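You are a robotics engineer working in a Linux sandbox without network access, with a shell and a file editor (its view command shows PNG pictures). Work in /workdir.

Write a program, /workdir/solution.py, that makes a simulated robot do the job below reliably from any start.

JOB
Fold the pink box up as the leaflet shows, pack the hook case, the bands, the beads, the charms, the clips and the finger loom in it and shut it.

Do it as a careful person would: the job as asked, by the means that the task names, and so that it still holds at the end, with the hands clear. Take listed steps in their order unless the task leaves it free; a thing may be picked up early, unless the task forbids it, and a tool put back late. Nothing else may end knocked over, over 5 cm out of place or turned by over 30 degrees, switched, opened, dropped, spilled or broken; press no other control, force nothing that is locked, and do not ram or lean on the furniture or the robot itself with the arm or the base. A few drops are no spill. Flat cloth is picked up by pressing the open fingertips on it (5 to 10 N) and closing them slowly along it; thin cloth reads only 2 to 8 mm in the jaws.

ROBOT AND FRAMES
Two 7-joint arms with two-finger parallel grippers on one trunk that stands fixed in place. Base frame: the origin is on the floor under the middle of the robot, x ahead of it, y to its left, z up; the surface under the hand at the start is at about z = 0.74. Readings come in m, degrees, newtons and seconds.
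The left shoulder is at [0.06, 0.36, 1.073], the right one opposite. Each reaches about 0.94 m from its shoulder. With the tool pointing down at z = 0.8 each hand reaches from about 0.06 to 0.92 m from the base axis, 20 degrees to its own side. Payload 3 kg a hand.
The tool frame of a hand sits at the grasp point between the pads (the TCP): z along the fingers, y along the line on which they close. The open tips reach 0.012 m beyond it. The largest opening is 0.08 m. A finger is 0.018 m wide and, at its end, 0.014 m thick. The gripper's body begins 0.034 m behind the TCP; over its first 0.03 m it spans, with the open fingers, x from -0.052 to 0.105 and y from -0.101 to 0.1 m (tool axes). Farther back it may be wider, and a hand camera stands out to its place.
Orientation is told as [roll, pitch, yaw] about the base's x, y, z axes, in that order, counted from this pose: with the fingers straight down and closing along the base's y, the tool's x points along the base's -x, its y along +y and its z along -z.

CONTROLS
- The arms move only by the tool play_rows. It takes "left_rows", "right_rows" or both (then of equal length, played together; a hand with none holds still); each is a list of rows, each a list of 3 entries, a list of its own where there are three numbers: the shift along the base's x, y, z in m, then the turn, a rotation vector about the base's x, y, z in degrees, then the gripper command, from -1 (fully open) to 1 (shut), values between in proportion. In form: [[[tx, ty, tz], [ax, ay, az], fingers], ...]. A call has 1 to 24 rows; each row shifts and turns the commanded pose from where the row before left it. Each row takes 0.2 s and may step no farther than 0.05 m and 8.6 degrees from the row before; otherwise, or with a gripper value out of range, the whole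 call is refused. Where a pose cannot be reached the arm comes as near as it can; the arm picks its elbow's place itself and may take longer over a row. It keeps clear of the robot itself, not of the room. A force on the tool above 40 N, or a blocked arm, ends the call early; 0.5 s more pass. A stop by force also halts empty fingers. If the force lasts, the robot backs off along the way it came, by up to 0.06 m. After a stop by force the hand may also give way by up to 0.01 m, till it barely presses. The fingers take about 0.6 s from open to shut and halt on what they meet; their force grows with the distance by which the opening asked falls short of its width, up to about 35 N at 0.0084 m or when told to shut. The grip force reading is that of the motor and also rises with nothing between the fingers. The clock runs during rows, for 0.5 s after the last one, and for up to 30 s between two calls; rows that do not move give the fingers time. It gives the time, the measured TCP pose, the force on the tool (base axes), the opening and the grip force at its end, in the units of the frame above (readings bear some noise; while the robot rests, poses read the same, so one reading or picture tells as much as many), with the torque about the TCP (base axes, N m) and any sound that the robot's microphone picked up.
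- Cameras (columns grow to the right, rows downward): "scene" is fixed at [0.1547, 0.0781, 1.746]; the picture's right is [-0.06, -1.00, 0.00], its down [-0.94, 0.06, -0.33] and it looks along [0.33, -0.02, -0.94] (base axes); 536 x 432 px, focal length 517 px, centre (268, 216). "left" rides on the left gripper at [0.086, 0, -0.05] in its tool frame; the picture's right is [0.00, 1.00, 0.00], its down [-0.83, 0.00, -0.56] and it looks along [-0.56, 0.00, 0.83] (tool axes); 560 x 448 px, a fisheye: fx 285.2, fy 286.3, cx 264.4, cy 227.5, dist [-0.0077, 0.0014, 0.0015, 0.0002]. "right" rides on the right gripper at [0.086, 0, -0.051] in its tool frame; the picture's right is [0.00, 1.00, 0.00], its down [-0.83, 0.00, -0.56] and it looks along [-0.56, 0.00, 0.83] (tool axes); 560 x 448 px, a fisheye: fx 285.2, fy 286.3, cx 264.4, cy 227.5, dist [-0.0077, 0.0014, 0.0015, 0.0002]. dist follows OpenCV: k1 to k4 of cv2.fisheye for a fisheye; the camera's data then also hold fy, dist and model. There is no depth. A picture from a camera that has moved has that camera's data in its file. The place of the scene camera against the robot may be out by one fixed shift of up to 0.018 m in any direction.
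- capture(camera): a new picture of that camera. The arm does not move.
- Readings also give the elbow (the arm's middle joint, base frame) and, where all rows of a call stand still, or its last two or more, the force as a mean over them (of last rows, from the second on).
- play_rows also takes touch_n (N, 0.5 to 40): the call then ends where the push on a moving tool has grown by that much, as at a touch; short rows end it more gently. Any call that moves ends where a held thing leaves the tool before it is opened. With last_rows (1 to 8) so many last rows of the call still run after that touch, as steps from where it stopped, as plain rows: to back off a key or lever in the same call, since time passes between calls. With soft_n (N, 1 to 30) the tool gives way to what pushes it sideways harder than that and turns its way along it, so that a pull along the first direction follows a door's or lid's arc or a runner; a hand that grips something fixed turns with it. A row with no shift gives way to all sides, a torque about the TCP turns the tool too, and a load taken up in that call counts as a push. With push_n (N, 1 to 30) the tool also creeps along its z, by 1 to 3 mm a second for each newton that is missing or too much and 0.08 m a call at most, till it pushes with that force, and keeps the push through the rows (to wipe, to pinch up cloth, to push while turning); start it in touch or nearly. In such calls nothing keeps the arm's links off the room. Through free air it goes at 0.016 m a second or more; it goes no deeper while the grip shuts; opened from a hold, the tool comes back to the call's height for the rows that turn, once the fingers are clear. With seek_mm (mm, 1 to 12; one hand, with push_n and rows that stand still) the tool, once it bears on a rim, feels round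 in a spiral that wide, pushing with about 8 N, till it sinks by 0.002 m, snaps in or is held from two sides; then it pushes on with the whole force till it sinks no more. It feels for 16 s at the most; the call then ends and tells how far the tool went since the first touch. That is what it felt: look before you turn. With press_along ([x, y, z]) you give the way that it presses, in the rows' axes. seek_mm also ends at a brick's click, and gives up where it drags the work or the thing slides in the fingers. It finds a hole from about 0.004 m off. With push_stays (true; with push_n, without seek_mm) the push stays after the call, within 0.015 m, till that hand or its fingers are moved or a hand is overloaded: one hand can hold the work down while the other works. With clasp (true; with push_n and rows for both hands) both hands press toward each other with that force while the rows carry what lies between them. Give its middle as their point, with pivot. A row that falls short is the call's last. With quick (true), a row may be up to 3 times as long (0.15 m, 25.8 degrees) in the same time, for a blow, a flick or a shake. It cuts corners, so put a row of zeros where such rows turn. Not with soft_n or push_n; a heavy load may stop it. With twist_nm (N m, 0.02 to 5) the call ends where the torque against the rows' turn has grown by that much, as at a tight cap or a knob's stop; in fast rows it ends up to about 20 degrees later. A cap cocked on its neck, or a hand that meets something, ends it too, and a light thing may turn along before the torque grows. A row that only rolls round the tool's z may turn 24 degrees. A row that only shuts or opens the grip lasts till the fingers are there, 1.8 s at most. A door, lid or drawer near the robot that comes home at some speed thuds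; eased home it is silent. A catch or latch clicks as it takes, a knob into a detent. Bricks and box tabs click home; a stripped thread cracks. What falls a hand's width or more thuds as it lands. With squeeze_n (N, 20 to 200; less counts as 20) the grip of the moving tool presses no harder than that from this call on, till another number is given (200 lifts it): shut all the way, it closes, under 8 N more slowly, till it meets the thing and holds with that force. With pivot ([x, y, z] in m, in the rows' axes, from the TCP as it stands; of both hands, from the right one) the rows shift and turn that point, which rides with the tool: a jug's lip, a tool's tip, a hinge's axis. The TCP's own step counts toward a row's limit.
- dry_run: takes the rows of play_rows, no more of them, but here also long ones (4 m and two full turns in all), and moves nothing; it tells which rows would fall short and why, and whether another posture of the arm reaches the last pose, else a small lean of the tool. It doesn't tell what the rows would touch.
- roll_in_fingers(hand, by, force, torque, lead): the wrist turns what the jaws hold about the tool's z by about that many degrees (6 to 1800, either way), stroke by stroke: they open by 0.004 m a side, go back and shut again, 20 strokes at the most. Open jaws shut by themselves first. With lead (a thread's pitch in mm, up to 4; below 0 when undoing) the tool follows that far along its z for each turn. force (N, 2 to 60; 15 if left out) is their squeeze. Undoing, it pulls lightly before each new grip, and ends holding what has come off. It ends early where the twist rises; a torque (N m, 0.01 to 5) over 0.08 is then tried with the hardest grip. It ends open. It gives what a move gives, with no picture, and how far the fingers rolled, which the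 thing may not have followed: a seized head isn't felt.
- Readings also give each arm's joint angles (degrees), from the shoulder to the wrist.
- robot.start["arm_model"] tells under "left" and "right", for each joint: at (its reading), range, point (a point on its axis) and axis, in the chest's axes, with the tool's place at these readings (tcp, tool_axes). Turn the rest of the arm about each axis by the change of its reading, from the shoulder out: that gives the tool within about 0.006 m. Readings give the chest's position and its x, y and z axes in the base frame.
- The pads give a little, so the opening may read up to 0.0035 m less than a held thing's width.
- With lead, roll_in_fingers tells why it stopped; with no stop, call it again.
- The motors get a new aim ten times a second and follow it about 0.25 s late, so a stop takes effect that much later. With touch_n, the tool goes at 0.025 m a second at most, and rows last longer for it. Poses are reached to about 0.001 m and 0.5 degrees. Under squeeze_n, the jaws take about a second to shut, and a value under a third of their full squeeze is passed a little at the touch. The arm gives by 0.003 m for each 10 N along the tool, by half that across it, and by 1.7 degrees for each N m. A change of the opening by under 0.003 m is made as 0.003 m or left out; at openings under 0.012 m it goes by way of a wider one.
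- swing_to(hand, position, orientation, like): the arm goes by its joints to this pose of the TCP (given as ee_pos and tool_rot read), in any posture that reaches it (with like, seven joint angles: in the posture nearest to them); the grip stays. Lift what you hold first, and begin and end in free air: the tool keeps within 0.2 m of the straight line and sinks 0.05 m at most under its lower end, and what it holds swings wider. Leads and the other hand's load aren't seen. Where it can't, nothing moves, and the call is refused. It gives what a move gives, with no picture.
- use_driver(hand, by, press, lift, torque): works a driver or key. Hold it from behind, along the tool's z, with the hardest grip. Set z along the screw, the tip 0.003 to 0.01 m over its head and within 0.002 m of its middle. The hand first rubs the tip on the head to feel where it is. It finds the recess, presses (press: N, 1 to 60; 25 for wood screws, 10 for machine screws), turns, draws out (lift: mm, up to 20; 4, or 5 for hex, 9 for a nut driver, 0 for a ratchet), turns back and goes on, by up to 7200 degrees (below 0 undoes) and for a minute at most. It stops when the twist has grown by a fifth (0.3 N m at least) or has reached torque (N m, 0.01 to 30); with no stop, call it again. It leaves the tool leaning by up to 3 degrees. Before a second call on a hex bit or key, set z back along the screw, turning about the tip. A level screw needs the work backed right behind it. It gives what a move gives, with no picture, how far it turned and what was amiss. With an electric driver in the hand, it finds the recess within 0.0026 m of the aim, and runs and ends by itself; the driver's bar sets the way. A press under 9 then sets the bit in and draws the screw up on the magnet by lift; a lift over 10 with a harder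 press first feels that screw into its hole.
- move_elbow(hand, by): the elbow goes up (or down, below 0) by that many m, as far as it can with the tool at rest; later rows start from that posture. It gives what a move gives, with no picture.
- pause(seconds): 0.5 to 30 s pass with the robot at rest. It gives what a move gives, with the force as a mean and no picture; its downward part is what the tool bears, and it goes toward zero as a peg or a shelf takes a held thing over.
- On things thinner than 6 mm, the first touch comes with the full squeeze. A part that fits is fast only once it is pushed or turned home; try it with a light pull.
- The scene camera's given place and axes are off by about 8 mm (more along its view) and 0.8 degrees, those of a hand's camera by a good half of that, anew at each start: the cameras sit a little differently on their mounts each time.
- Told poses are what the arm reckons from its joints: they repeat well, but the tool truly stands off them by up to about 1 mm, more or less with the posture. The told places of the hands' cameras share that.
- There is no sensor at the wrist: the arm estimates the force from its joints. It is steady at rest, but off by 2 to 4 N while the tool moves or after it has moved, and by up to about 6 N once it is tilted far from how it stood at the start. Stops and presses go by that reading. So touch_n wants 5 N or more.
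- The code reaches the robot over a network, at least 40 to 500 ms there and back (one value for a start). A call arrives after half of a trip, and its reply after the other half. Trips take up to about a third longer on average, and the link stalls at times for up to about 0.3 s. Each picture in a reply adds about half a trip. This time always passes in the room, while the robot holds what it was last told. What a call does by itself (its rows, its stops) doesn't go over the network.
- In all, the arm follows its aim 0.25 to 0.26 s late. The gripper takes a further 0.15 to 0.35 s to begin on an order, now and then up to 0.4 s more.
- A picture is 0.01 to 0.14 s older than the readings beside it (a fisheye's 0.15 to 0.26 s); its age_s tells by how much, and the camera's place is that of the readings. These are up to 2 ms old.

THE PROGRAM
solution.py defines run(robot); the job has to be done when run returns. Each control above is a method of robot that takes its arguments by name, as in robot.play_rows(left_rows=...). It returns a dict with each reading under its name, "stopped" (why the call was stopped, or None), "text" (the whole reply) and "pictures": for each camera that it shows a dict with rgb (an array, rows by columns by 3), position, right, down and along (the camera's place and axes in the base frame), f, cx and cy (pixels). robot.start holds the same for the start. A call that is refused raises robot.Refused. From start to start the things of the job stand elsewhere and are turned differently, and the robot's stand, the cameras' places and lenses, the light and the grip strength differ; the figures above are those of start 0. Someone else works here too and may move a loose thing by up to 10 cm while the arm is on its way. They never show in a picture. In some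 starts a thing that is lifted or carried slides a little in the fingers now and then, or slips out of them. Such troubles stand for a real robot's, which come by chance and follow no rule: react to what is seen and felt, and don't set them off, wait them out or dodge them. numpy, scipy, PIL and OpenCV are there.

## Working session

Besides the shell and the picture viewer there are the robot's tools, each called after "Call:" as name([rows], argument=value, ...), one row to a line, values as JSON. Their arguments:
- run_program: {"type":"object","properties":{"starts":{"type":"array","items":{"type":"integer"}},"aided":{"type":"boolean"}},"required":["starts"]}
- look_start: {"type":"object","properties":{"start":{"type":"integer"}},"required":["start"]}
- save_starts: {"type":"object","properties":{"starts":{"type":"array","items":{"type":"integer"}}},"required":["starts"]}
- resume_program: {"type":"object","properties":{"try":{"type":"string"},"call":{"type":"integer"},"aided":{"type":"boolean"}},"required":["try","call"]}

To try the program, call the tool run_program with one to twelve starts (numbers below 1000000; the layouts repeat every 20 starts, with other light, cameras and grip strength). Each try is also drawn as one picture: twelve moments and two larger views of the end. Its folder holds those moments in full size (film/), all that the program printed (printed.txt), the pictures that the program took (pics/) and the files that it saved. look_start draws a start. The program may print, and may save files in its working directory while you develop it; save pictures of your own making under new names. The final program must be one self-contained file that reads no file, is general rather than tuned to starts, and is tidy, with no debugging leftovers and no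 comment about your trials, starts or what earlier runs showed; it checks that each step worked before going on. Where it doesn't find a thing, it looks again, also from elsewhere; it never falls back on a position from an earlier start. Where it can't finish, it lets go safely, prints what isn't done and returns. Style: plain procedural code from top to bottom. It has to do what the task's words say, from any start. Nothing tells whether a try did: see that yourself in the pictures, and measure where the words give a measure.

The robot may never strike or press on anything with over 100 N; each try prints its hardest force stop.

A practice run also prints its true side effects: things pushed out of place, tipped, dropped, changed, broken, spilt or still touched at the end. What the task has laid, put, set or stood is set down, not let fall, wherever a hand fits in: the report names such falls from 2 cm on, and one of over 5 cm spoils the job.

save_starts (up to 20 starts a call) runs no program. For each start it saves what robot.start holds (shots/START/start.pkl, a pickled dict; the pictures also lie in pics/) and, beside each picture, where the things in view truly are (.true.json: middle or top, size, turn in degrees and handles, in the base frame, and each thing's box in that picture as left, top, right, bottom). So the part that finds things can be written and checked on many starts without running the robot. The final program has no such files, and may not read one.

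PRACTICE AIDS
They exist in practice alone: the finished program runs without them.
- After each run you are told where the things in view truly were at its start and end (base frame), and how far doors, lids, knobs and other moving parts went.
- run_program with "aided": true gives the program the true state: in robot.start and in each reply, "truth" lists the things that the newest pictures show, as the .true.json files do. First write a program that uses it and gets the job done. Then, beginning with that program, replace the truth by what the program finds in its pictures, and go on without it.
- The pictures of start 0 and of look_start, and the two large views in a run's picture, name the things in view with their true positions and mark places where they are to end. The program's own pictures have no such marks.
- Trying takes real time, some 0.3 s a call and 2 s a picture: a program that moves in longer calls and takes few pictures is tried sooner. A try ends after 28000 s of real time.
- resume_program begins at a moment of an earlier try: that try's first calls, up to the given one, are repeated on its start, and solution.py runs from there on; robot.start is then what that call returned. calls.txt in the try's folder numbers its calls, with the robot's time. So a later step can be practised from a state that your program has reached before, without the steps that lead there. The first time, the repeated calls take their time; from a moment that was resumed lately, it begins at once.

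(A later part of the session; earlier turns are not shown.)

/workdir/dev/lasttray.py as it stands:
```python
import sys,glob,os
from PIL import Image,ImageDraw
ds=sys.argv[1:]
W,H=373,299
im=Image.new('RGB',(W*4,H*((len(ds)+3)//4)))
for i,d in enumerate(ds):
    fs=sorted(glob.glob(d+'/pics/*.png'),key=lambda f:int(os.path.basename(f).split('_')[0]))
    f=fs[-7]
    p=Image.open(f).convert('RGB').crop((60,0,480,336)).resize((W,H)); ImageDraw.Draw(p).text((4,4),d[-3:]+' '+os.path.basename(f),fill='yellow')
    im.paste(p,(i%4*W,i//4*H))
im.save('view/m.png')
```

View /workdir/view/m.png

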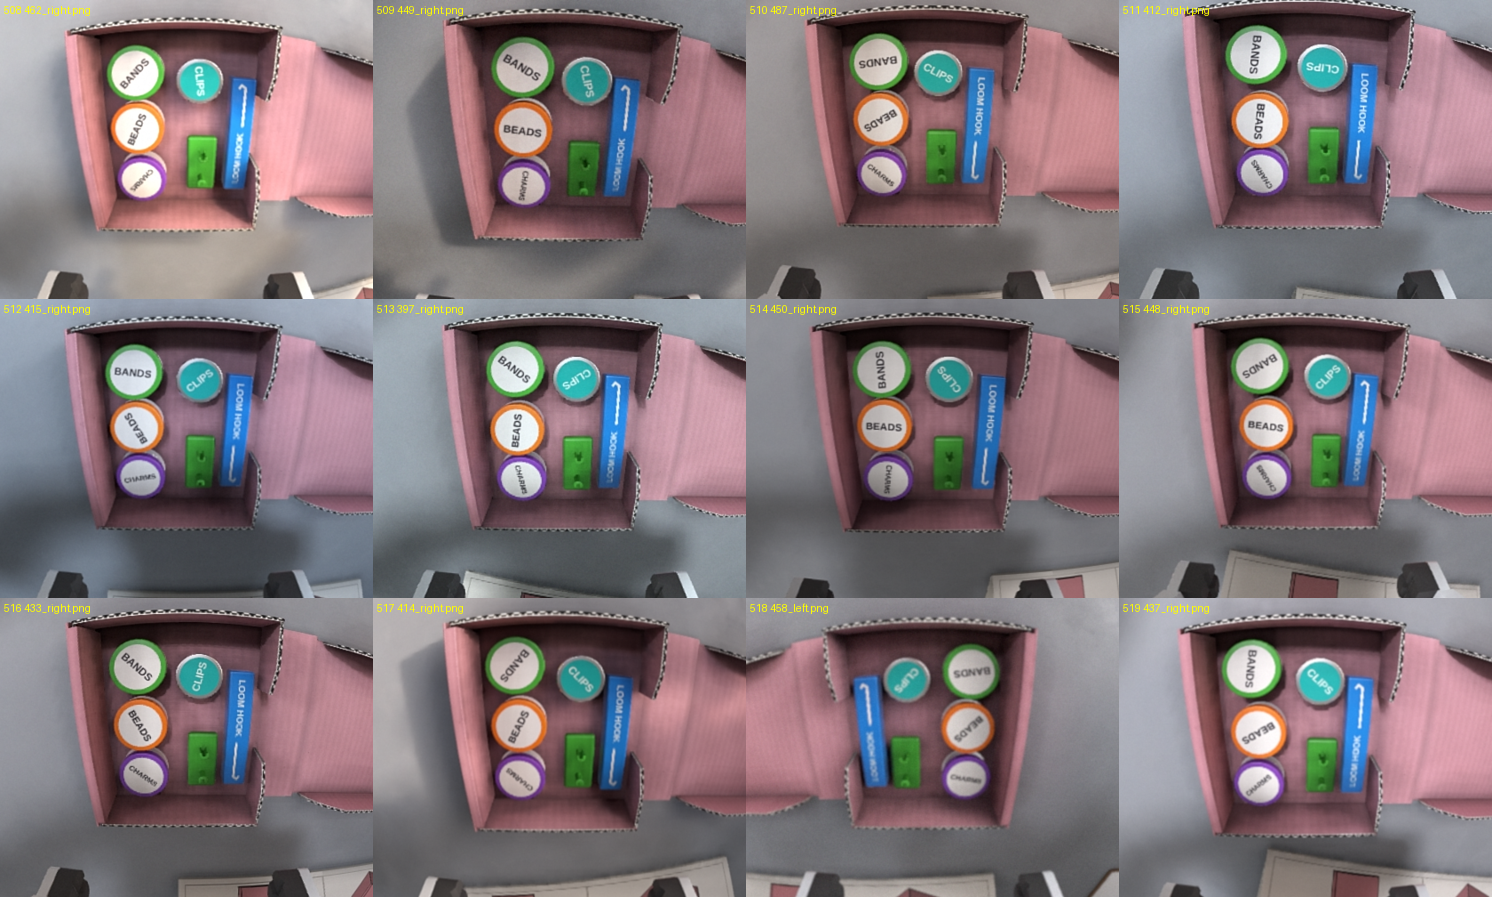

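```bash
cd /workdir; for s in 509 510; do grep -n -i -B2 -A1 "limit" runs/101_start$s/calls.txt | cut -c1-260; done; head -5 runs/101_start510/calls.txt | cut -c1-200
```

```text
1 3.9 s swing_to
2 7.7 s swing_to
3 9.8 s play_rows
4 10.1 s capture
5 10.6 s capture
```

Call:
run_program(starts=[500,501,502,503,504,505,506,507,527,528,530,535])

```text
start 500: the program ran to its end; ended at 678 s after 394 calls; force stops 0; side effects: none; picture: runs/102_start500/film.png
truly, at the start (base frame, m): pink box middle [0.547, -0.035, 0.741], turned -3.0 degrees; hook case middle [0.468, -0.328, 0.748], turned 177.0 degrees; pink box inside top [0.547, -0.034, 0.743], turned -3.0 degrees; bands middle [0.43, 0.358, 0.75], turned -51.0 degrees; beads middle [0.73, 0.337, 0.75], turned 147.0 degrees; charms middle [0.5, 0.336, 0.75], turned 171.0 degrees; clips middle [0.497, -0.255, 0.748], turned -115.0 degrees; finger loom middle [0.58, -0.271, 0.751], turned -18.0 degrees; pink box wall top middle [0.54, -0.157, 0.741], turned to -0.0 degrees (shut 90.0, open 0.0); pink box inner wall middle [0.538, -0.184, 0.741], turned to 0.0 degrees (shut 90.0, open 0.0); pink box front wall middle [0.541, -0.13, 0.741], turned to -0.0 degrees (shut 90.0, open 0.0); pink box left front ear middle [0.436, -0.126, 0.741], turned to -0.0 degrees (shut 90.0, open 0.0); pink box right front ear middle [0.646, -0.139, 0.741], turned to -0.0 degrees (shut 90.0, open 0.0); pink box left lid wing middle [0.463, 0.158, 0.741], turned to 0.0 degrees (shut 90.0, open 0.0); pink box lid flap middle [0.563, 0.235, 0.741], turned to 0.0 degrees (shut 90.0, open 0.0); pink box left side middle [0.442, -0.029, 0.741], turned to -0.0 degrees (shut 90.0, open 0.0)
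truly, at the end (base frame, m): pink box middle [0.541, -0.117, 0.741], turned 0.0 degrees; pink box inside top [0.541, -0.115, 0.743], turned 0.0 degrees; pink box wall top middle [0.541, -0.186, 0.789], turned to 88.7 degrees (shut 90.0, open 0.0); pink box front wall middle [0.541, -0.189, 0.765], turned to 89.4 degrees (shut 90.0, open 0.0); pink box inner wall middle [0.541, -0.182, 0.765], turned to 90.4 degrees (shut 90.0, open 0.0); pink box lid flap middle [0.541, -0.177, 0.77], turned to 87.0 degrees (shut 90.0, open 0.0); pink box left side middle [0.46, -0.117, 0.765], turned to 89.2 degrees (shut 90.0, open 0.0); pink box left lid wing middle [0.465, -0.113, 0.771], turned to 91.4 degrees (shut 90.0, open 0.0); pink box lid middle [0.541, -0.11, 0.789], turned to 92.6 degrees (shut 90.0, open 0.0); pink box right side middle [0.623, -0.117, 0.765], turned to 89.2 degrees (shut 90.0, open 0.0); pink box left back ear middle [0.486, -0.049, 0.765], turned to 89.4 degrees (shut 90.0, open 0.0); pink box back wall middle [0.542, -0.044, 0.765], turned to 87.3 degrees (shut 90.0, open 0.0)
truly, parts that move: pink box wall top turns from 90 (shut) to 0 (open) degrees: -0 at the start, -0.3 to 97.9 on the way, 88.7 at the end; pink box inner wall turns from 90 (shut) to 0 (open) degrees: 0 at the start, 0 to 105.7 on the way, 90.4 at the end; pink box front wall turns from 90 (shut) to 0 (open) degrees: -0 at the start, -0.1 to 91.2 on the way, 89.4 at the end; pink box left front ear turns from 90 (shut) to 0 (open) degrees: -0 at the start, -25.1 to 150.9 on the way, 89.6 at the end; pink box right front ear turns from 90 (shut) to 0 (open) degrees: -0 at the start, -21.3 to 146.2 on the way, 89.6 at the end; pink box left lid wing turns from 90 (shut) to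 0 (open) degrees: 0 at the start, 0 to 162.6 on the way, 91.4 at the end; pink box lid flap turns from 90 (shut) to 0 (open) degrees: 0 at the start, 0 to 102.2 on the way, 87 at the end; pink box left side turns from 90 (shut) to 0 (open) degrees: -0 at the start, -0 to 147.1 on the way, 89.2 at the end
The box is folded, packed and shut.

start 501: the program ran to its end; ended at 745 s after 433 calls; force stops 0; side effects: none; picture: runs/102_start501/film.png
truly, at the start (base frame, m): pink box middle [0.514, 0.048, 0.741], turned 20.0 degrees; hook case middle [0.696, -0.258, 0.748], turned -22.0 degrees; pink box inside top [0.514, 0.049, 0.743], turned 20.0 degrees; bands middle [0.698, 0.399, 0.75], turned -14.0 degrees; beads middle [0.507, 0.392, 0.75], turned 28.0 degrees; charms middle [0.427, 0.419, 0.75], turned 111.0 degrees; clips middle [0.545, -0.273, 0.748], turned -117.0 degrees; finger loom middle [0.578, -0.182, 0.751], turned 114.0 degrees; pink box lid flap middle [0.42, 0.301, 0.741], turned to 0.0 degrees (shut 90.0, open 0.0); pink box lid middle [0.45, 0.221, 0.741], turned to -0.0 degrees (shut 90.0, open 0.0); pink box inner wall middle [0.566, -0.092, 0.741], turned to 0.0 degrees (shut 90.0, open 0.0); pink box right lid wing middle [0.538, 0.257, 0.741], turned to 0.0 degrees (shut 90.0, open 0.0); pink box wall top middle [0.557, -0.067, 0.741], turned to -0.0 degrees (shut 90.0, open 0.0); pink box left lid wing middle [0.36, 0.191, 0.741], turned to 0.0 degrees (shut 90.0, open 0.0); pink box front wall middle [0.548, -0.042, 0.741], turned to -0.0 degrees (shut 90.0, open 0.0); pink box back wall middle [0.481, 0.137, 0.741], turned to -0.0 degrees (shut 90.0, open 0.0)
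truly, at the end (base frame, m): pink box middle [0.536, -0.117, 0.741], turned 0.0 degrees; pink box inside top [0.536, -0.115, 0.743], turned 0.0 degrees; pink box wall top middle [0.537, -0.185, 0.789], turned to 88.7 degrees (shut 90.0, open 0.0); pink box front wall middle [0.537, -0.189, 0.765], turned to 89.4 degrees (shut 90.0, open 0.0); pink box inner wall middle [0.537, -0.182, 0.765], turned to 90.5 degrees (shut 90.0, open 0.0); pink box lid flap middle [0.537, -0.177, 0.769], turned to 86.6 degrees (shut 90.0, open 0.0); pink box left side middle [0.455, -0.117, 0.765], turned to 89.2 degrees (shut 90.0, open 0.0); pink box left lid wing middle [0.46, -0.113, 0.77], turned to 92.7 degrees (shut 90.0, open 0.0); pink box lid middle [0.536, -0.11, 0.788], turned to 93.0 degrees (shut 90.0, open 0.0); pink box right side middle [0.618, -0.117, 0.765], turned to 89.2 degrees (shut 90.0, open 0.0); pink box left back ear middle [0.481, -0.049, 0.765], turned to 89.4 degrees (shut 90.0, open 0.0); pink box back wall middle [0.536, -0.044, 0.765], turned to 87.3 degrees (shut 90.0, open 0.0)
truly, parts that move: pink box lid flap turns from 90 (shut) to 0 (open) degrees: 0 at the start, 0 to 104.2 on the way, 86.6 at the end; pink box lid turns from 90 (shut) to 0 (open) degrees: -0 at the start, -0 to 93 on the way, 93 at the end; pink box inner wall turns from 90 (shut) to 0 (open) degrees: 0 at the start, 0 to 108.5 on the way, 90.5 at the end; pink box right lid wing turns from 90 (shut) to 0 (open) degrees: 0 at the start, 0 to 164.8 on the way, 92.2 at the end; pink box wall top turns from 90 (shut) to 0 (open) degrees: -0 at the start, -0.3 to 98.2 on the way, 88.7 at the end; pink box left lid wing turns from 90 (shut) to 0 (open) degrees: 0 at the start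, 0 to 165.2 on the way, 92.7 at the end; pink box front wall turns from 90 (shut) to 0 (open) degrees: -0 at the start, -0 to 90.9 on the way, 89.4 at the end; pink box back wall turns from 90 (shut) to 0 (open) degrees: -0 at the start, -0.2 to 90.6 on the way, 87.3 at the end
The box is folded, packed and shut.

start 502: the program ran to its end; ended at 772 s after 395 calls; force stops 0; side effects: none; picture: runs/102_start502/film.png
truly, at the start (base frame, m): pink box middle [0.435, -0.028, 0.741], turned 5.0 degrees; hook case middle [0.502, -0.383, 0.748], turned -13.0 degrees; pink box inside top [0.434, -0.026, 0.743], turned 5.0 degrees; bands middle [0.314, 0.225, 0.75], turned -45.0 degrees; beads middle [0.484, 0.33, 0.75], turned -19.0 degrees; charms middle [0.604, 0.226, 0.75], turned 70.0 degrees; clips middle [0.367, -0.353, 0.748], turned -118.0 degrees; finger loom middle [0.435, -0.312, 0.751], turned -40.0 degrees; pink box right lid wing middle [0.513, 0.168, 0.741], turned to 0.0 degrees (shut 90.0, open 0.0); leaflet middle [0.721, -0.151, 0.873], turned -101.0 degrees; pink box right back ear middle [0.531, 0.075, 0.741], turned to 0.0 degrees (shut 90.0, open 0.0); pink box lid middle [0.419, 0.157, 0.741], turned to -0.0 degrees (shut 90.0, open 0.0); pink box back wall middle [0.427, 0.067, 0.741], turned to -0.0 degrees (shut 90.0, open 0.0); pink box lid flap middle [0.412, 0.242, 0.741], turned to 0.0 degrees (shut 90.0, open 0.0); pink box right side middle [0.539, -0.019, 0.741], turned to -0.0 degrees (shut 90.0, open 0.0); pink box left lid wing middle [0.324, 0.152, 0.741], turned to 0.0 degrees (shut 90.0, open 0.0)
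truly, at the end (base frame, m): pink box middle [0.442, -0.114, 0.741], turned -1.0 degrees; pink box inside top [0.442, -0.112, 0.743], turned -1.0 degrees; pink box wall top middle [0.441, -0.182, 0.789], turned to 88.3 degrees (shut 90.0, open 0.0); pink box front wall middle [0.441, -0.186, 0.765], turned to 89.4 degrees (shut 90.0, open 0.0); pink box inner wall middle [0.441, -0.179, 0.766], turned to 90.9 degrees (shut 90.0, open 0.0); pink box lid flap middle [0.441, -0.174, 0.767], turned to 86.2 degrees (shut 90.0, open 0.0); pink box lid middle [0.442, -0.107, 0.787], turned to 93.4 degrees (shut 90.0, open 0.0); pink box right side middle [0.524, -0.116, 0.765], turned to 89.3 degrees (shut 90.0, open 0.0); pink box left lid wing middle [0.366, -0.108, 0.77], turned to 93.1 degrees (shut 90.0, open 0.0); pink box left side middle [0.36, -0.112, 0.765], turned to 89.3 degrees (shut 90.0, open 0.0); leaflet middle [0.721, -0.151, 0.873], turned -101.0 degrees; pink box back wall middle [0.444, -0.041, 0.765], turned to 87.4 degrees (shut 90.0, open 0.0); pink box left back ear middle [0.388, -0.044, 0.765], turned to 89.5 degrees (shut 90.0, open 0.0)
truly, parts that move: pink box right lid wing turns from 90 (shut) to 0 (open) degrees: 0 at the start, 0 to 165.5 on the way, 93.4 at the end; pink box right back ear turns from 90 (shut) to 0 (open) degrees: 0 at the start, -20.8 to 162.9 on the way, 89.5 at the end; pink box lid turns from 90 (shut) to 0 (open) degrees: -0 at the start, -0 to 93.4 on the way, 93.4 at the end; pink box back wall turns from 90 (shut) to 0 (open) degrees: -0 at the start, -0.2 to 90.6 on the way, 87.4 at the end; pink box lid flap turns from 90 (shut) to 0 (open) degrees: 0 at the start, 0 to 100.7 on the way, 86.2 at the end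; pink box right side turns from 90 (shut) to 0 (open) degrees: -0 at the start, -0 to 145.4 on the way, 89.3 at the end; pink box left lid wing turns from 90 (shut) to 0 (open) degrees: 0 at the start, 0 to 164.6 on the way, 93.1 at the end; pink box inner wall turns from 90 (shut) to 0 (open) degrees: 0 at the start, 0 to 101.2 on the way, 90.9 at the end
The box is folded, packed and shut.

start 503: the program ran to its end; ended at 772 s after 452 calls; force stops 0; side effects: none; picture: runs/102_start503/film.png
truly, at the start (base frame, m): pink box middle [0.563, 0.233, 0.741], turned -165.0 degrees; hook case middle [0.688, -0.105, 0.748], turned -14.0 degrees; pink box inside top [0.564, 0.232, 0.743], turned -165.0 degrees; bands middle [0.489, 0.464, 0.75], turned 57.0 degrees; beads middle [0.41, 0.478, 0.75], turned 60.0 degrees; charms middle [0.456, 0.547, 0.75], turned -90.0 degrees; clips middle [0.432, -0.197, 0.748], turned -146.0 degrees; finger loom middle [0.428, 0.015, 0.751], turned 159.0 degrees; pink box lid flap middle [0.634, -0.028, 0.741], turned to 0.0 degrees (shut 90.0, open 0.0); pink box lid middle [0.612, 0.054, 0.741], turned to 0.0 degrees (shut 90.0, open 0.0); pink box left lid wing middle [0.704, 0.076, 0.741], turned to 0.0 degrees (shut 90.0, open 0.0); pink box right lid wing middle [0.521, 0.027, 0.741], turned to 0.0 degrees (shut 90.0, open 0.0); pink box right front ear middle [0.437, 0.3, 0.741], turned to -0.0 degrees (shut 90.0, open 0.0); pink box back wall middle [0.588, 0.141, 0.741], turned to -0.0 degrees (shut 90.0, open 0.0); pink box inner wall middle [0.525, 0.377, 0.741], turned to 0.0 degrees (shut 90.0, open 0.0); pink box wall top middle [0.532, 0.351, 0.741], turned to -0.0 degrees (shut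 90.0, open 0.0)
truly, at the end (base frame, m): pink box middle [0.489, 0.12, 0.741], turned -180.0 degrees; pink box inside top [0.489, 0.118, 0.743], turned -180.0 degrees; pink box wall top middle [0.488, 0.188, 0.789], turned to 87.7 degrees (shut 90.0, open 0.0); pink box front wall middle [0.488, 0.192, 0.765], turned to 89.4 degrees (shut 90.0, open 0.0); pink box inner wall middle [0.488, 0.184, 0.766], turned to 91.4 degrees (shut 90.0, open 0.0); pink box lid middle [0.489, 0.113, 0.787], turned to 94.1 degrees (shut 90.0, open 0.0); pink box right side middle [0.407, 0.119, 0.765], turned to 89.5 degrees (shut 90.0, open 0.0); pink box right lid wing middle [0.413, 0.114, 0.769], turned to 92.1 degrees (shut 90.0, open 0.0); pink box left side middle [0.571, 0.12, 0.765], turned to 89.5 degrees (shut 90.0, open 0.0); pink box back wall middle [0.489, 0.047, 0.765], turned to 87.4 degrees (shut 90.0, open 0.0); leaflet middle [0.843, 0.227, 0.873], turned -77.0 degrees
truly, parts that move: pink box lid flap turns from 90 (shut) to 0 (open) degrees: 0 at the start, 0 to 101.3 on the way, 85.5 at the end; pink box lid turns from 90 (shut) to 0 (open) degrees: 0 at the start, 0 to 94.1 on the way, 94.1 at the end; pink box left lid wing turns from 90 (shut) to 0 (open) degrees: 0 at the start, 0 to 160.9 on the way, 90.2 at the end; pink box right lid wing turns from 90 (shut) to 0 (open) degrees: 0 at the start, 0 to 164.2 on the way, 92.1 at the end; pink box right front ear turns from 90 (shut) to 0 (open) degrees: -0 at the start, -21.5 to 145.4 on the way, 89.6 at the end; pink box back wall turns from 90 (shut) to 0 (open) degrees: -0 at the start, -0.2 to 90.6 on the way, 87.4 at the end; pink box inner wall turns from 90 (shut) to 0 (open) degrees: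 0 at the start, 0 to 108.4 on the way, 91.4 at the end; pink box wall top turns from 90 (shut) to 0 (open) degrees: -0 at the start, -0.3 to 97.2 on the way, 87.7 at the end
The hook case slipped out of the fingers.
The box is folded, packed and shut.

start 504: the program ran to its end; ended at 858 s after 429 calls; force stops 0; side effects: none; picture: runs/102_start504/film.png
truly, at the start (base frame, m): pink box middle [0.613, -0.043, 0.741], turned 1.0 degrees; hook case middle [0.611, -0.378, 0.748], turned -31.0 degrees; pink box inside top [0.613, -0.041, 0.743], turned 1.0 degrees; bands middle [0.606, 0.394, 0.75], turned 0.0 degrees; beads middle [0.71, 0.258, 0.75], turned -158.0 degrees; charms middle [0.503, 0.26, 0.75], turned -152.0 degrees; clips middle [0.519, -0.261, 0.748], turned -126.0 degrees; finger loom middle [0.516, -0.342, 0.751], turned -174.0 degrees; pink box lid flap middle [0.607, 0.227, 0.741], turned to 0.0 degrees (shut 90.0, open 0.0); pink box lid middle [0.609, 0.142, 0.741], turned to -0.0 degrees (shut 90.0, open 0.0); pink box right lid wing middle [0.704, 0.147, 0.741], turned to 0.0 degrees (shut 90.0, open 0.0); pink box left lid wing middle [0.514, 0.143, 0.741], turned to 0.0 degrees (shut 90.0, open 0.0); pink box back wall middle [0.611, 0.052, 0.741], turned to -0.0 degrees (shut 90.0, open 0.0); pink box right back ear middle [0.716, 0.054, 0.741], turned to 0.0 degrees (shut 90.0, open 0.0); pink box left front ear middle [0.511, -0.143, 0.741], turned to -0.0 degrees (shut 90.0, open 0.0); pink box inner wall middle [0.617, -0.192, 0.741], turned to 0.0 degrees (shut 90.0, open 0.0)
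truly, at the end (base frame, m): pink box middle [0.588, -0.116, 0.741], turned -1.0 degrees; pink box inside top [0.589, -0.114, 0.743], turned -1.0 degrees; pink box wall top middle [0.588, -0.184, 0.789], turned to 88.5 degrees (shut 90.0, open 0.0); pink box front wall middle [0.588, -0.188, 0.765], turned to 89.4 degrees (shut 90.0, open 0.0); pink box inner wall middle [0.588, -0.181, 0.766], turned to 90.6 degrees (shut 90.0, open 0.0); pink box lid flap middle [0.588, -0.176, 0.768], turned to 86.4 degrees (shut 90.0, open 0.0); pink box left side middle [0.507, -0.115, 0.765], turned to 89.3 degrees (shut 90.0, open 0.0); pink box left lid wing middle [0.512, -0.111, 0.77], turned to 92.1 degrees (shut 90.0, open 0.0); pink box lid middle [0.589, -0.109, 0.788], turned to 93.2 degrees (shut 90.0, open 0.0); pink box left back ear middle [0.534, -0.047, 0.765], turned to 89.4 degrees (shut 90.0, open 0.0); pink box right side middle [0.67, -0.117, 0.765], turned to 89.3 degrees (shut 90.0, open 0.0); pink box back wall middle [0.589, -0.043, 0.765], turned to 87.4 degrees (shut 90.0, open 0.0)
truly, parts that move: pink box lid flap turns from 90 (shut) to 0 (open) degrees: 0 at the start, 0 to 104.3 on the way, 86.4 at the end; pink box lid turns from 90 (shut) to 0 (open) degrees: -0 at the start, -0 to 93.2 on the way, 93.2 at the end; pink box right lid wing turns from 90 (shut) to 0 (open) degrees: 0 at the start, 0 to 165.6 on the way, 94.3 at the end; pink box left lid wing turns from 90 (shut) to 0 (open) degrees: 0 at the start, 0 to 162 on the way, 92.1 at the end; pink box back wall turns from 90 (shut) to 0 (open) degrees: -0 at the start, -0.3 to 90.6 on the way, 87.4 at the end; pink box right back ear turns from 90 (shut) to 0 (open) degrees: 0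 at the start, -19.2 to 160 on the way, 89.4 at the end; pink box left front ear turns from 90 (shut) to 0 (open) degrees: -0 at the start, -25 to 146 on the way, 89.6 at the end; pink box inner wall turns from 90 (shut) to 0 (open) degrees: 0 at the start, 0 to 105.7 on the way, 90.6 at the end
The box is folded, packed and shut.

start 505: the program ran to its end; ended at 919 s after 433 calls; force stops 0; side effects: none; picture: runs/102_start505/film.png
truly, at the start (base frame, m): pink box middle [0.622, -0.101, 0.741], turned -1.0 degrees; hook case middle [0.565, -0.417, 0.748], turned 8.0 degrees; pink box inside top [0.622, -0.099, 0.743], turned -1.0 degrees; bands middle [0.429, 0.265, 0.75], turned 73.0 degrees; beads middle [0.542, 0.288, 0.75], turned -100.0 degrees; charms middle [0.757, 0.229, 0.75], turned 68.0 degrees; clips middle [0.435, -0.313, 0.748], turned -107.0 degrees; finger loom middle [0.573, -0.319, 0.751], turned 43.0 degrees; pink box left front ear middle [0.516, -0.197, 0.741], turned to -0.0 degrees (shut 90.0, open 0.0); pink box lid flap middle [0.627, 0.17, 0.741], turned to 0.0 degrees (shut 90.0, open 0.0); pink box right lid wing middle [0.72, 0.086, 0.741], turned to 0.0 degrees (shut 90.0, open 0.0); pink box wall top middle [0.62, -0.223, 0.741], turned to -0.0 degrees (shut 90.0, open 0.0); pink box inner wall middle [0.62, -0.25, 0.741], turned to 0.0 degrees (shut 90.0, open 0.0); pink box lid middle [0.625, 0.084, 0.741], turned to -0.0 degrees (shut 90.0, open 0.0); pink box front wall middle [0.621, -0.196, 0.741], turned to -0.0 degrees (shut 90.0, open 0.0); pink box left side middle [0.517, -0.099, 0.741], turned to -0.0 degrees (shut 90.0, open 0.0)
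truly, at the end (base frame, m): pink box inside top [0.54, -0.115, 0.743], turned -1.0 degrees; bands middle [0.493, -0.151, 0.753], turned 73.0 degrees; pink box wall top middle [0.539, -0.186, 0.789], turned to 89.1 degrees (shut 90.0, open 0.0); pink box front wall middle [0.539, -0.189, 0.765], turned to 89.4 degrees (shut 90.0, open 0.0); pink box inner wall middle [0.539, -0.182, 0.765], turned to 90.1 degrees (shut 90.0, open 0.0); pink box lid flap middle [0.539, -0.177, 0.769], turned to 86.8 degrees (shut 90.0, open 0.0); pink box left side middle [0.458, -0.116, 0.765], turned to 89.2 degrees (shut 90.0, open 0.0); pink box left lid wing middle [0.464, -0.112, 0.771], turned to 93.3 degrees (shut 90.0, open 0.0); pink box lid middle [0.54, -0.11, 0.788], turned to 92.7 degrees (shut 90.0, open 0.0); pink box right side middle [0.622, -0.118, 0.765], turned to 89.2 degrees (shut 90.0, open 0.0); pink box left back ear middle [0.485, -0.048, 0.765], turned to 89.4 degrees (shut 90.0, open 0.0); pink box back wall middle [0.541, -0.044, 0.765], turned to 87.3 degrees (shut 90.0, open 0.0)
truly, parts that move: pink box left front ear turns from 90 (shut) to 0 (open) degrees: -0 at the start, -26.2 to 148.6 on the way, 89.6 at the end; pink box lid flap turns from 90 (shut) to 0 (open) degrees: 0 at the start, 0 to 102.4 on the way, 86.8 at the end; pink box right lid wing turns from 90 (shut) to 0 (open) degrees: 0 at the start, 0 to 163.1 on the way, 93.3 at the end; pink box wall top turns from 90 (shut) to 0 (open) degrees: -0 at the start, -0.2 to 98.2 on the way, 89.1 at the end; pink box inner wall turns from 90 (shut) to 0 (open) degrees: 0 at the start, 0 to 107.6 on the way, 90.1 at the end; pink box lid turns from 90 (shut) to 0 (open) degrees: -0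 at the start, -0.1 to 92.7 on the way, 92.7 at the end; pink box front wall turns from 90 (shut) to 0 (open) degrees: -0 at the start, -0.1 to 91.1 on the way, 89.4 at the end; pink box left side turns from 90 (shut) to 0 (open) degrees: -0 at the start, -0 to 147.5 on the way, 89.2 at the end
The box is folded, packed and shut.

start 506: the program ran to its end; ended at 860 s after 440 calls; force stops 1, the hardest at 40 N; side effects: none; picture: runs/102_start506/film.png
truly, at the start (base frame, m): pink box middle [0.369, 0.067, 0.741], turned -16.0 degrees; hook case middle [0.54, -0.113, 0.748], turned -123.0 degrees; pink box inside top [0.369, 0.069, 0.743], turned -16.0 degrees; bands middle [0.581, 0.491, 0.75], turned 32.0 degrees; beads middle [0.382, 0.446, 0.75], turned -19.0 degrees; charms middle [0.458, 0.495, 0.75], turned 23.0 degrees; clips middle [0.434, -0.182, 0.748], turned 75.0 degrees; finger loom middle [0.352, -0.252, 0.751], turned -109.0 degrees; leaflet middle [0.706, 0.177, 0.873], turned -96.0 degrees; pink box lid flap middle [0.443, 0.328, 0.741], turned to 0.0 degrees (shut 90.0, open 0.0); pink box right side middle [0.47, 0.039, 0.741], turned to -0.0 degrees (shut 90.0, open 0.0); pink box lid middle [0.419, 0.246, 0.741], turned to 0.0 degrees (shut 90.0, open 0.0); pink box right lid wing middle [0.511, 0.223, 0.741], turned to 0.0 degrees (shut 90.0, open 0.0); pink box right front ear middle [0.443, -0.055, 0.741], turned to -0.0 degrees (shut 90.0, open 0.0); pink box right back ear middle [0.496, 0.13, 0.741], turned to 0.0 degrees (shut 90.0, open 0.0); pink box left lid wing middle [0.329, 0.274, 0.741], turned to 0.0 degrees (shut 90.0, open 0.0)
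truly, at the end (base frame, m): pink box middle [0.443, -0.113, 0.741], turned 0.0 degrees; pink box inside top [0.443, -0.112, 0.743], turned 0.0 degrees; pink box wall top middle [0.443, -0.182, 0.789], turned to 88.2 degrees (shut 90.0, open 0.0); pink box front wall middle [0.443, -0.185, 0.765], turned to 89.4 degrees (shut 90.0, open 0.0); pink box inner wall middle [0.443, -0.178, 0.766], turned to 90.9 degrees (shut 90.0, open 0.0); pink box lid flap middle [0.443, -0.174, 0.768], turned to 86.4 degrees (shut 90.0, open 0.0); pink box lid middle [0.443, -0.106, 0.788], turned to 93.2 degrees (shut 90.0, open 0.0); pink box right lid wing middle [0.519, -0.109, 0.77], turned to 92.8 degrees (shut 90.0, open 0.0); pink box right side middle [0.525, -0.114, 0.765], turned to 89.3 degrees (shut 90.0, open 0.0); pink box left lid wing middle [0.367, -0.109, 0.77], turned to 94.5 degrees (shut 90.0, open 0.0); pink box left side middle [0.361, -0.113, 0.765], turned to 89.3 degrees (shut 90.0, open 0.0); leaflet middle [0.706, 0.167, 0.873], turned -96.0 degrees; pink box back wall middle [0.443, -0.041, 0.765], turned to 87.4 degrees (shut 90.0, open 0.0); pink box left back ear middle [0.388, -0.045, 0.765], turned to 89.4 degrees (shut 90.0, open 0.0)
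truly, parts that move: pink box lid flap turns from 90 (shut) to 0 (open) degrees: 0 at the start, 0 to 100.4 on the way, 86.4 at the end; pink box right side turns from 90 (shut) to 0 (open) degrees: -0 at the start, -0 to 146.3 on the way, 89.3 at the end; pink box lid turns from 90 (shut) to 0 (open) degrees: 0 at the start, -0.1 to 93.2 on the way, 93.2 at the end; pink box right lid wing turns from 90 (shut) to 0 (open) degrees: 0 at the start, 0 to 164.1 on the way, 92.8 at the end; pink box right front ear turns from 90 (shut) to 0 (open) degrees: -0 at the start, -22.8 to 144.8 on the way, 89.6 at the end; pink box right back ear turns from 90 (shut) to 0 (open) degrees: 0 at the start, -23.1 to 160.4 on the way, 89.4 at the end; pink box left lid wing turns from 90 (shut) to 0 (open) degrees: 0 at the start, 0 to 167 on the way, 94.5 at the end; pink box back wall turns from 90 (shut) to 0 (open) degrees: -0 at the start, -0.2 to 90.6 on the way, 87.4 at the end
Trying again: a hand ran into something.
The box is folded, packed and shut.

start 507: the program ran to its end; ended at 851 s after 426 calls; force stops 0; side effects: none; picture: runs/102_start507/film.png
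truly, at the start (base frame, m): pink box middle [0.417, -0.03, 0.741], turned -7.0 degrees; hook case middle [0.51, -0.269, 0.748], turned 162.0 degrees; pink box inside top [0.418, -0.028, 0.743], turned -7.0 degrees; bands middle [0.278, 0.28, 0.75], turned 161.0 degrees; beads middle [0.457, 0.384, 0.75], turned -170.0 degrees; charms middle [0.366, 0.335, 0.75], turned -110.0 degrees; clips middle [0.28, -0.238, 0.748], turned 170.0 degrees; finger loom middle [0.356, -0.253, 0.751], turned 25.0 degrees; pink box lid flap middle [0.448, 0.239, 0.741], turned to 0.0 degrees (shut 90.0, open 0.0); pink box right lid wing middle [0.533, 0.146, 0.741], turned to 0.0 degrees (shut 90.0, open 0.0); pink box lid middle [0.439, 0.154, 0.741], turned to -0.0 degrees (shut 90.0, open 0.0); pink box right front ear middle [0.511, -0.139, 0.741], turned to -0.0 degrees (shut 90.0, open 0.0); pink box left lid wing middle [0.345, 0.168, 0.741], turned to 0.0 degrees (shut 90.0, open 0.0); pink box right back ear middle [0.533, 0.052, 0.741], turned to 0.0 degrees (shut 90.0, open 0.0); pink box back wall middle [0.428, 0.065, 0.741], turned to -0.0 degrees (shut 90.0, open 0.0); pink box right side middle [0.522, -0.042, 0.741], turned to -0.0 degrees (shut 90.0, open 0.0)
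truly, at the end (base frame, m): pink box middle [0.44, -0.112, 0.741], turned -1.0 degrees; pink box inside top [0.44, -0.11, 0.743], turned -1.0 degrees; pink box wall top middle [0.439, -0.18, 0.789], turned to 88.9 degrees (shut 90.0, open 0.0); pink box front wall middle [0.439, -0.183, 0.765], turned to 89.4 degrees (shut 90.0, open 0.0); pink box inner wall middle [0.439, -0.176, 0.765], turned to 90.2 degrees (shut 90.0, open 0.0); pink box lid flap middle [0.439, -0.172, 0.768], turned to 86.4 degrees (shut 90.0, open 0.0); pink box lid middle [0.44, -0.104, 0.788], turned to 93.2 degrees (shut 90.0, open 0.0); pink box right side middle [0.522, -0.113, 0.765], turned to 89.3 degrees (shut 90.0, open 0.0); pink box left lid wing middle [0.364, -0.106, 0.77], turned to 93.7 degrees (shut 90.0, open 0.0); pink box left side middle [0.358, -0.11, 0.765], turned to 89.3 degrees (shut 90.0, open 0.0); pink box back wall middle [0.441, -0.039, 0.765], turned to 87.4 degrees (shut 90.0, open 0.0); pink box left back ear middle [0.386, -0.042, 0.765], turned to 89.4 degrees (shut 90.0, open 0.0); leaflet middle [0.765, 0.106, 0.873], turned -99.0 degrees
truly, parts that move: pink box lid flap turns from 90 (shut) to 0 (open) degrees: 0 at the start, 0 to 101.9 on the way, 86.4 at the end; pink box right lid wing turns from 90 (shut) to 0 (open) degrees: 0 at the start, 0 to 164.1 on the way, 93.5 at the end; pink box lid turns from 90 (shut) to 0 (open) degrees: -0 at the start, -0.1 to 93.2 on the way, 93.2 at the end; pink box right front ear turns from 90 (shut) to 0 (open) degrees: -0 at the start, -25.9 to 146 on the way, 89.6 at the end; pink box left lid wing turns from 90 (shut) to 0 (open) degrees: 0 at the start, 0 to 164.8 on the way, 93.7 at the end; pink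 box right back ear turns from 90 (shut) to 0 (open) degrees: 0 at the start, -26.3 to 162.6 on the way, 89.4 at the end; pink box back wall turns from 90 (shut) to 0 (open) degrees: -0 at the start, -0.2 to 90.6 on the way, 87.4 at the end; pink box right side turns from 90 (shut) to 0 (open) degrees: -0 at the start, -0 to 147.4 on the way, 89.3 at the end
The box is folded, packed and shut.

start 527: the program ran to its end; ended at 704 s after 426 calls; force stops 1, the hardest at 40 N; side effects: none; picture: runs/102_start527/film.png
truly, at the start (base frame, m): pink box middle [0.417, -0.03, 0.741], turned -7.0 degrees; hook case middle [0.51, -0.269, 0.748], turned 162.0 degrees; pink box inside top [0.418, -0.028, 0.743], turned -7.0 degrees; bands middle [0.278, 0.28, 0.75], turned 161.0 degrees; beads middle [0.457, 0.384, 0.75], turned -170.0 degrees; charms middle [0.366, 0.335, 0.75], turned -110.0 degrees; clips middle [0.28, -0.238, 0.748], turned 170.0 degrees; finger loom middle [0.356, -0.253, 0.751], turned 25.0 degrees; pink box right lid wing middle [0.533, 0.146, 0.741], turned to 0.0 degrees (shut 90.0, open 0.0); pink box lid flap middle [0.448, 0.239, 0.741], turned to 0.0 degrees (shut 90.0, open 0.0); pink box right front ear middle [0.511, -0.139, 0.741], turned to -0.0 degrees (shut 90.0, open 0.0); pink box lid middle [0.439, 0.154, 0.741], turned to -0.0 degrees (shut 90.0, open 0.0); pink box inner wall middle [0.4, -0.177, 0.741], turned to 0.0 degrees (shut 90.0, open 0.0); pink box wall top middle [0.403, -0.151, 0.741], turned to -0.0 degrees (shut 90.0, open 0.0); leaflet middle [0.765, 0.106, 0.873], turned -99.0 degrees; pink box front wall middle [0.407, -0.124, 0.741], turned to -0.0 degrees (shut 90.0, open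 0.0)
truly, at the end (base frame, m): pink box middle [0.441, -0.116, 0.741], turned 0.0 degrees; pink box inside top [0.441, -0.114, 0.743], turned 0.0 degrees; pink box wall top middle [0.441, -0.184, 0.788], turned to 92.2 degrees (shut 90.0, open 0.0); pink box front wall middle [0.441, -0.187, 0.765], turned to 89.4 degrees (shut 90.0, open 0.0); pink box lid flap middle [0.441, -0.176, 0.767], turned to 86.0 degrees (shut 90.0, open 0.0); pink box lid middle [0.441, -0.109, 0.787], turned to 93.6 degrees (shut 90.0, open 0.0); pink box right side middle [0.523, -0.116, 0.765], turned to 89.5 degrees (shut 90.0, open 0.0); pink box left lid wing middle [0.365, -0.111, 0.77], turned to 93.6 degrees (shut 90.0, open 0.0); pink box left side middle [0.36, -0.115, 0.765], turned to 89.5 degrees (shut 90.0, open 0.0); pink box back wall middle [0.441, -0.043, 0.765], turned to 87.4 degrees (shut 90.0, open 0.0); pink box left back ear middle [0.386, -0.047, 0.765], turned to 89.4 degrees (shut 90.0, open 0.0); leaflet middle [0.765, 0.106, 0.873], turned -99.0 degrees
truly, parts that move: pink box right lid wing turns from 90 (shut) to 0 (open) degrees: 0 at the start, 0 to 167 on the way, 93.8 at the end; pink box lid flap turns from 90 (shut) to 0 (open) degrees: 0 at the start, 0 to 100.4 on the way, 86 at the end; pink box right front ear turns from 90 (shut) to 0 (open) degrees: -0 at the start, -21.2 to 145.1 on the way, 89.6 at the end; pink box lid turns from 90 (shut) to 0 (open) degrees: -0 at the start, -0.2 to 93.6 on the way, 93.6 at the end; pink box inner wall turns from 90 (shut) to 0 (open) degrees: 0 at the start, 0 to 108.4 on the way, 86.9 at the end; pink box wall top turns from 90 (shut) to 0 (open) degrees: -0 at the start, -0.2 to 98.2 on the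 way, 92.2 at the end; pink box front wall turns from 90 (shut) to 0 (open) degrees: -0 at the start, -0.1 to 90.8 on the way, 89.4 at the end; pink box right back ear turns from 90 (shut) to 0 (open) degrees: 0 at the start, -21.6 to 160.8 on the way, 89.4 at the end
Trying again: a hand ran into something.
The box is folded, packed and shut.

start 528: the program ran to its end; ended at 876 s after 455 calls; force stops 0; side effects: none; picture: runs/102_start528/film.png
truly, at the start (base frame, m): pink box middle [0.604, -0.026, 0.741], turned -16.0 degrees; hook case middle [0.732, -0.243, 0.748], turned -72.0 degrees; pink box inside top [0.605, -0.024, 0.743], turned -16.0 degrees; bands middle [0.444, 0.082, 0.75], turned 131.0 degrees; beads middle [0.495, 0.386, 0.75], turned 154.0 degrees; charms middle [0.553, 0.284, 0.75], turned -47.0 degrees; clips middle [0.494, -0.248, 0.748], turned -36.0 degrees; finger loom middle [0.421, -0.082, 0.751], turned 52.0 degrees; pink box left lid wing middle [0.564, 0.181, 0.741], turned to 0.0 degrees (shut 90.0, open 0.0); pink box left back ear middle [0.529, 0.094, 0.741], turned to 0.0 degrees (shut 90.0, open 0.0); pink box lid middle [0.654, 0.152, 0.741], turned to 0.0 degrees (shut 90.0, open 0.0); pink box inner wall middle [0.564, -0.169, 0.741], turned to 0.0 degrees (shut 90.0, open 0.0); pink box back wall middle [0.63, 0.066, 0.741], turned to -0.0 degrees (shut 90.0, open 0.0); pink box wall top middle [0.571, -0.143, 0.741], turned to -0.0 degrees (shut 90.0, open 0.0); pink box lid flap middle [0.678, 0.235, 0.741], turned to 0.0 degrees (shut 90.0, open 0.0); pink box right front ear middle [0.679, -0.148, 0.741], turned to -0.0 degrees (shut 90.0, open 0.0)
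truly, at the end (base frame, m): pink box middle [0.533, -0.117, 0.741], turned 0.0 degrees; pink box inside top [0.533, -0.115, 0.743], turned 0.0 degrees; pink box wall top middle [0.532, -0.186, 0.789], turned to 88.5 degrees (shut 90.0, open 0.0); pink box front wall middle [0.532, -0.189, 0.765], turned to 89.4 degrees (shut 90.0, open 0.0); pink box inner wall middle [0.532, -0.182, 0.766], turned to 90.6 degrees (shut 90.0, open 0.0); pink box lid flap middle [0.532, -0.177, 0.768], turned to 86.5 degrees (shut 90.0, open 0.0); pink box left side middle [0.451, -0.117, 0.765], turned to 89.3 degrees (shut 90.0, open 0.0); pink box left lid wing middle [0.456, -0.112, 0.77], turned to 92.8 degrees (shut 90.0, open 0.0); pink box lid middle [0.533, -0.11, 0.788], turned to 93.1 degrees (shut 90.0, open 0.0); pink box right side middle [0.614, -0.117, 0.765], turned to 89.3 degrees (shut 90.0, open 0.0); pink box left back ear middle [0.477, -0.048, 0.765], turned to 89.4 degrees (shut 90.0, open 0.0); pink box back wall middle [0.533, -0.044, 0.765], turned to 87.3 degrees (shut 90.0, open 0.0)
truly, parts that move: pink box left lid wing turns from 90 (shut) to 0 (open) degrees: 0 at the start, 0 to 163.7 on the way, 92.8 at the end; pink box left back ear turns from 90 (shut) to 0 (open) degrees: 0 at the start, -24.4 to 164.1 on the way, 89.4 at the end; pink box lid turns from 90 (shut) to 0 (open) degrees: 0 at the start, -0.2 to 93.1 on the way, 93.1 at the end; pink box inner wall turns from 90 (shut) to 0 (open) degrees: 0 at the start, 0 to 106.3 on the way, 90.6 at the end; pink box back wall turns from 90 (shut) to 0 (open) degrees: -0 at the start, -0.3 to 90.6 on the way, 87.3 at the end; pink box wall top turns from 90 (shut) to 0 (open) degrees: -0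 at the start, -0.3 to 98.1 on the way, 88.5 at the end; pink box lid flap turns from 90 (shut) to 0 (open) degrees: 0 at the start, 0 to 103.9 on the way, 86.5 at the end; pink box right front ear turns from 90 (shut) to 0 (open) degrees: -0 at the start, -21.7 to 148.2 on the way, 89.6 at the end
The box is folded, packed and shut.

start 530: the program ran to its end; ended at 772 s after 443 calls; force stops 0; side effects: none; picture: runs/102_start530/film.png
truly, at the start (base frame, m): pink box middle [0.379, 0.131, 0.741], turned -22.0 degrees; hook case middle [0.408, -0.239, 0.748], turned 3.0 degrees; pink box inside top [0.38, 0.133, 0.743], turned -22.0 degrees; bands middle [0.507, 0.479, 0.75], turned -88.0 degrees; beads middle [0.299, 0.435, 0.75], turned -51.0 degrees; charms middle [0.383, 0.415, 0.75], turned 42.0 degrees; clips middle [0.629, -0.169, 0.748], turned 21.0 degrees; finger loom middle [0.57, -0.072, 0.751], turned 67.0 degrees; leaflet middle [0.768, 0.105, 0.873], turned -90.0 degrees; pink box right front ear middle [0.439, 0.001, 0.741], turned to -0.0 degrees (shut 90.0, open 0.0); pink box lid flap middle [0.482, 0.382, 0.741], turned to 0.0 degrees (shut 90.0, open 0.0); pink box right side middle [0.477, 0.091, 0.741], turned to -0.0 degrees (shut 90.0, open 0.0); pink box lid middle [0.45, 0.303, 0.741], turned to -0.0 degrees (shut 90.0, open 0.0); pink box left lid wing middle [0.363, 0.341, 0.741], turned to 0.0 degrees (shut 90.0, open 0.0); pink box right lid wing middle [0.538, 0.269, 0.741], turned to 0.0 degrees (shut 90.0, open 0.0); pink box right back ear middle [0.512, 0.179, 0.741], turned to 0.0 degrees (shut 90.0, open 0.0)
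truly, at the end (base frame, m): pink box middle [0.441, -0.117, 0.741], turned -1.0 degrees; pink box inside top [0.441, -0.115, 0.743], turned -1.0 degrees; pink box wall top middle [0.44, -0.186, 0.789], turned to 89.0 degrees (shut 90.0, open 0.0); pink box front wall middle [0.44, -0.189, 0.765], turned to 89.4 degrees (shut 90.0, open 0.0); pink box inner wall middle [0.44, -0.182, 0.765], turned to 90.1 degrees (shut 90.0, open 0.0); pink box lid flap middle [0.44, -0.177, 0.768], turned to 86.2 degrees (shut 90.0, open 0.0); pink box lid middle [0.442, -0.11, 0.788], turned to 93.4 degrees (shut 90.0, open 0.0); pink box right side middle [0.523, -0.119, 0.765], turned to 89.3 degrees (shut 90.0, open 0.0); pink box left lid wing middle [0.365, -0.111, 0.77], turned to 92.8 degrees (shut 90.0, open 0.0); pink box left side middle [0.36, -0.116, 0.765], turned to 89.3 degrees (shut 90.0, open 0.0); pink box back wall middle [0.443, -0.044, 0.765], turned to 87.4 degrees (shut 90.0, open 0.0); pink box left back ear middle [0.387, -0.048, 0.765], turned to 89.4 degrees (shut 90.0, open 0.0); leaflet middle [0.768, 0.105, 0.873], turned -90.0 degrees
truly, parts that move: pink box right front ear turns from 90 (shut) to 0 (open) degrees: -0 at the start, -22.4 to 146.4 on the way, 89.6 at the end; pink box lid flap turns from 90 (shut) to 0 (open) degrees: 0 at the start, 0 to 101.9 on the way, 86.2 at the end; pink box right side turns from 90 (shut) to 0 (open) degrees: -0 at the start, -0 to 146.2 on the way, 89.3 at the end; pink box lid turns from 90 (shut) to 0 (open) degrees: -0 at the start, -0 to 93.4 on the way, 93.4 at the end; pink box left lid wing turns from 90 (shut) to 0 (open) degrees: 0 at the start, 0 to 165.1 on the way, 92.8 at the end; pink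 box right lid wing turns from 90 (shut) to 0 (open) degrees: 0 at the start, 0 to 162.2 on the way, 90.7 at the end; pink box right back ear turns from 90 (shut) to 0 (open) degrees: 0 at the start, -22.8 to 163.9 on the way, 89.4 at the end; pink box back wall turns from 90 (shut) to 0 (open) degrees: -0 at the start, -0.2 to 90.6 on the way, 87.4 at the end
The box is folded, packed and shut.

start 535: the program ran to its end; ended at 875 s after 465 calls; force stops 2, the hardest at 40 N; side effects: none; picture: runs/102_start535/film.png
truly, at the start (base frame, m): pink box middle [0.394, 0.063, 0.741], turned -6.0 degrees; hook case middle [0.468, -0.212, 0.748], turned -88.0 degrees; pink box inside top [0.394, 0.065, 0.743], turned -6.0 degrees; bands middle [0.603, 0.307, 0.75], turned -42.0 degrees; beads middle [0.294, 0.354, 0.75], turned 80.0 degrees; charms middle [0.26, 0.234, 0.75], turned 177.0 degrees; clips middle [0.291, -0.231, 0.748], turned 111.0 degrees; finger loom middle [0.401, -0.372, 0.751], turned 142.0 degrees; pink box right front ear middle [0.488, -0.045, 0.741], turned to -0.0 degrees (shut 90.0, open 0.0); leaflet middle [0.679, -0.021, 0.873], turned -106.0 degrees; pink box right lid wing middle [0.508, 0.24, 0.741], turned to 0.0 degrees (shut 90.0, open 0.0); pink box inner wall middle [0.379, -0.085, 0.741], turned to 0.0 degrees (shut 90.0, open 0.0); pink box wall top middle [0.381, -0.059, 0.741], turned to -0.0 degrees (shut 90.0, open 0.0); pink box lid middle [0.413, 0.247, 0.741], turned to -0.0 degrees (shut 90.0, open 0.0); pink box right back ear middle [0.508, 0.146, 0.741], turned to 0.0 degrees (shut 90.0, open 0.0); pink box front wall middle [0.384, -0.032, 0.741], turned to -0.0 degrees (shut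 90.0, open 0.0)
truly, at the end (base frame, m): pink box middle [0.388, -0.113, 0.741], turned 0.0 degrees; pink box inside top [0.388, -0.112, 0.743], turned 0.0 degrees; pink box wall top middle [0.388, -0.182, 0.789], turned to 87.1 degrees (shut 90.0, open 0.0); pink box front wall middle [0.388, -0.185, 0.765], turned to 89.4 degrees (shut 90.0, open 0.0); pink box inner wall middle [0.388, -0.178, 0.766], turned to 92.1 degrees (shut 90.0, open 0.0); pink box lid flap middle [0.388, -0.174, 0.767], turned to 86.0 degrees (shut 90.0, open 0.0); pink box right side middle [0.47, -0.114, 0.765], turned to 89.4 degrees (shut 90.0, open 0.0); pink box right lid wing middle [0.464, -0.109, 0.77], turned to 93.2 degrees (shut 90.0, open 0.0); pink box lid middle [0.388, -0.106, 0.787], turned to 93.6 degrees (shut 90.0, open 0.0); pink box left lid wing middle [0.312, -0.108, 0.77], turned to 93.4 degrees (shut 90.0, open 0.0); pink box left side middle [0.307, -0.113, 0.765], turned to 89.4 degrees (shut 90.0, open 0.0); pink box back wall middle [0.389, -0.041, 0.765], turned to 87.4 degrees (shut 90.0, open 0.0); leaflet middle [0.683, -0.019, 0.873], turned -105.0 degrees
truly, parts that move: pink box right front ear turns from 90 (shut) to 0 (open) degrees: -0 at the start, -20.7 to 145.8 on the way, 89.6 at the end; pink box right lid wing turns from 90 (shut) to 0 (open) degrees: 0 at the start, 0 to 165.1 on the way, 93.2 at the end; pink box inner wall turns from 90 (shut) to 0 (open) degrees: 0 at the start, 0 to 108.6 on the way, 92.1 at the end; pink box wall top turns from 90 (shut) to 0 (open) degrees: -0 at the start, -0.3 to 97.2 on the way, 87.1 at the end; pink box lid turns from 90 (shut) to 0 (open) degrees: -0 at the start, -0.1 to 93.6 on the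 way, 93.6 at the end; pink box right back ear turns from 90 (shut) to 0 (open) degrees: 0 at the start, -21.1 to 160.2 on the way, 89.5 at the end; pink box front wall turns from 90 (shut) to 0 (open) degrees: -0 at the start, -0.1 to 91 on the way, 89.4 at the end; pink box back wall turns from 90 (shut) to 0 (open) degrees: -0 at the start, -0.3 to 90.6 on the way, 87.4 at the end
Trying again: a hand ran into something.
The box is folded, packed and shut.
```

```bash
cd /workdir; python3 dev/lasttray.py runs/102_*
```

```text
(no output)
```

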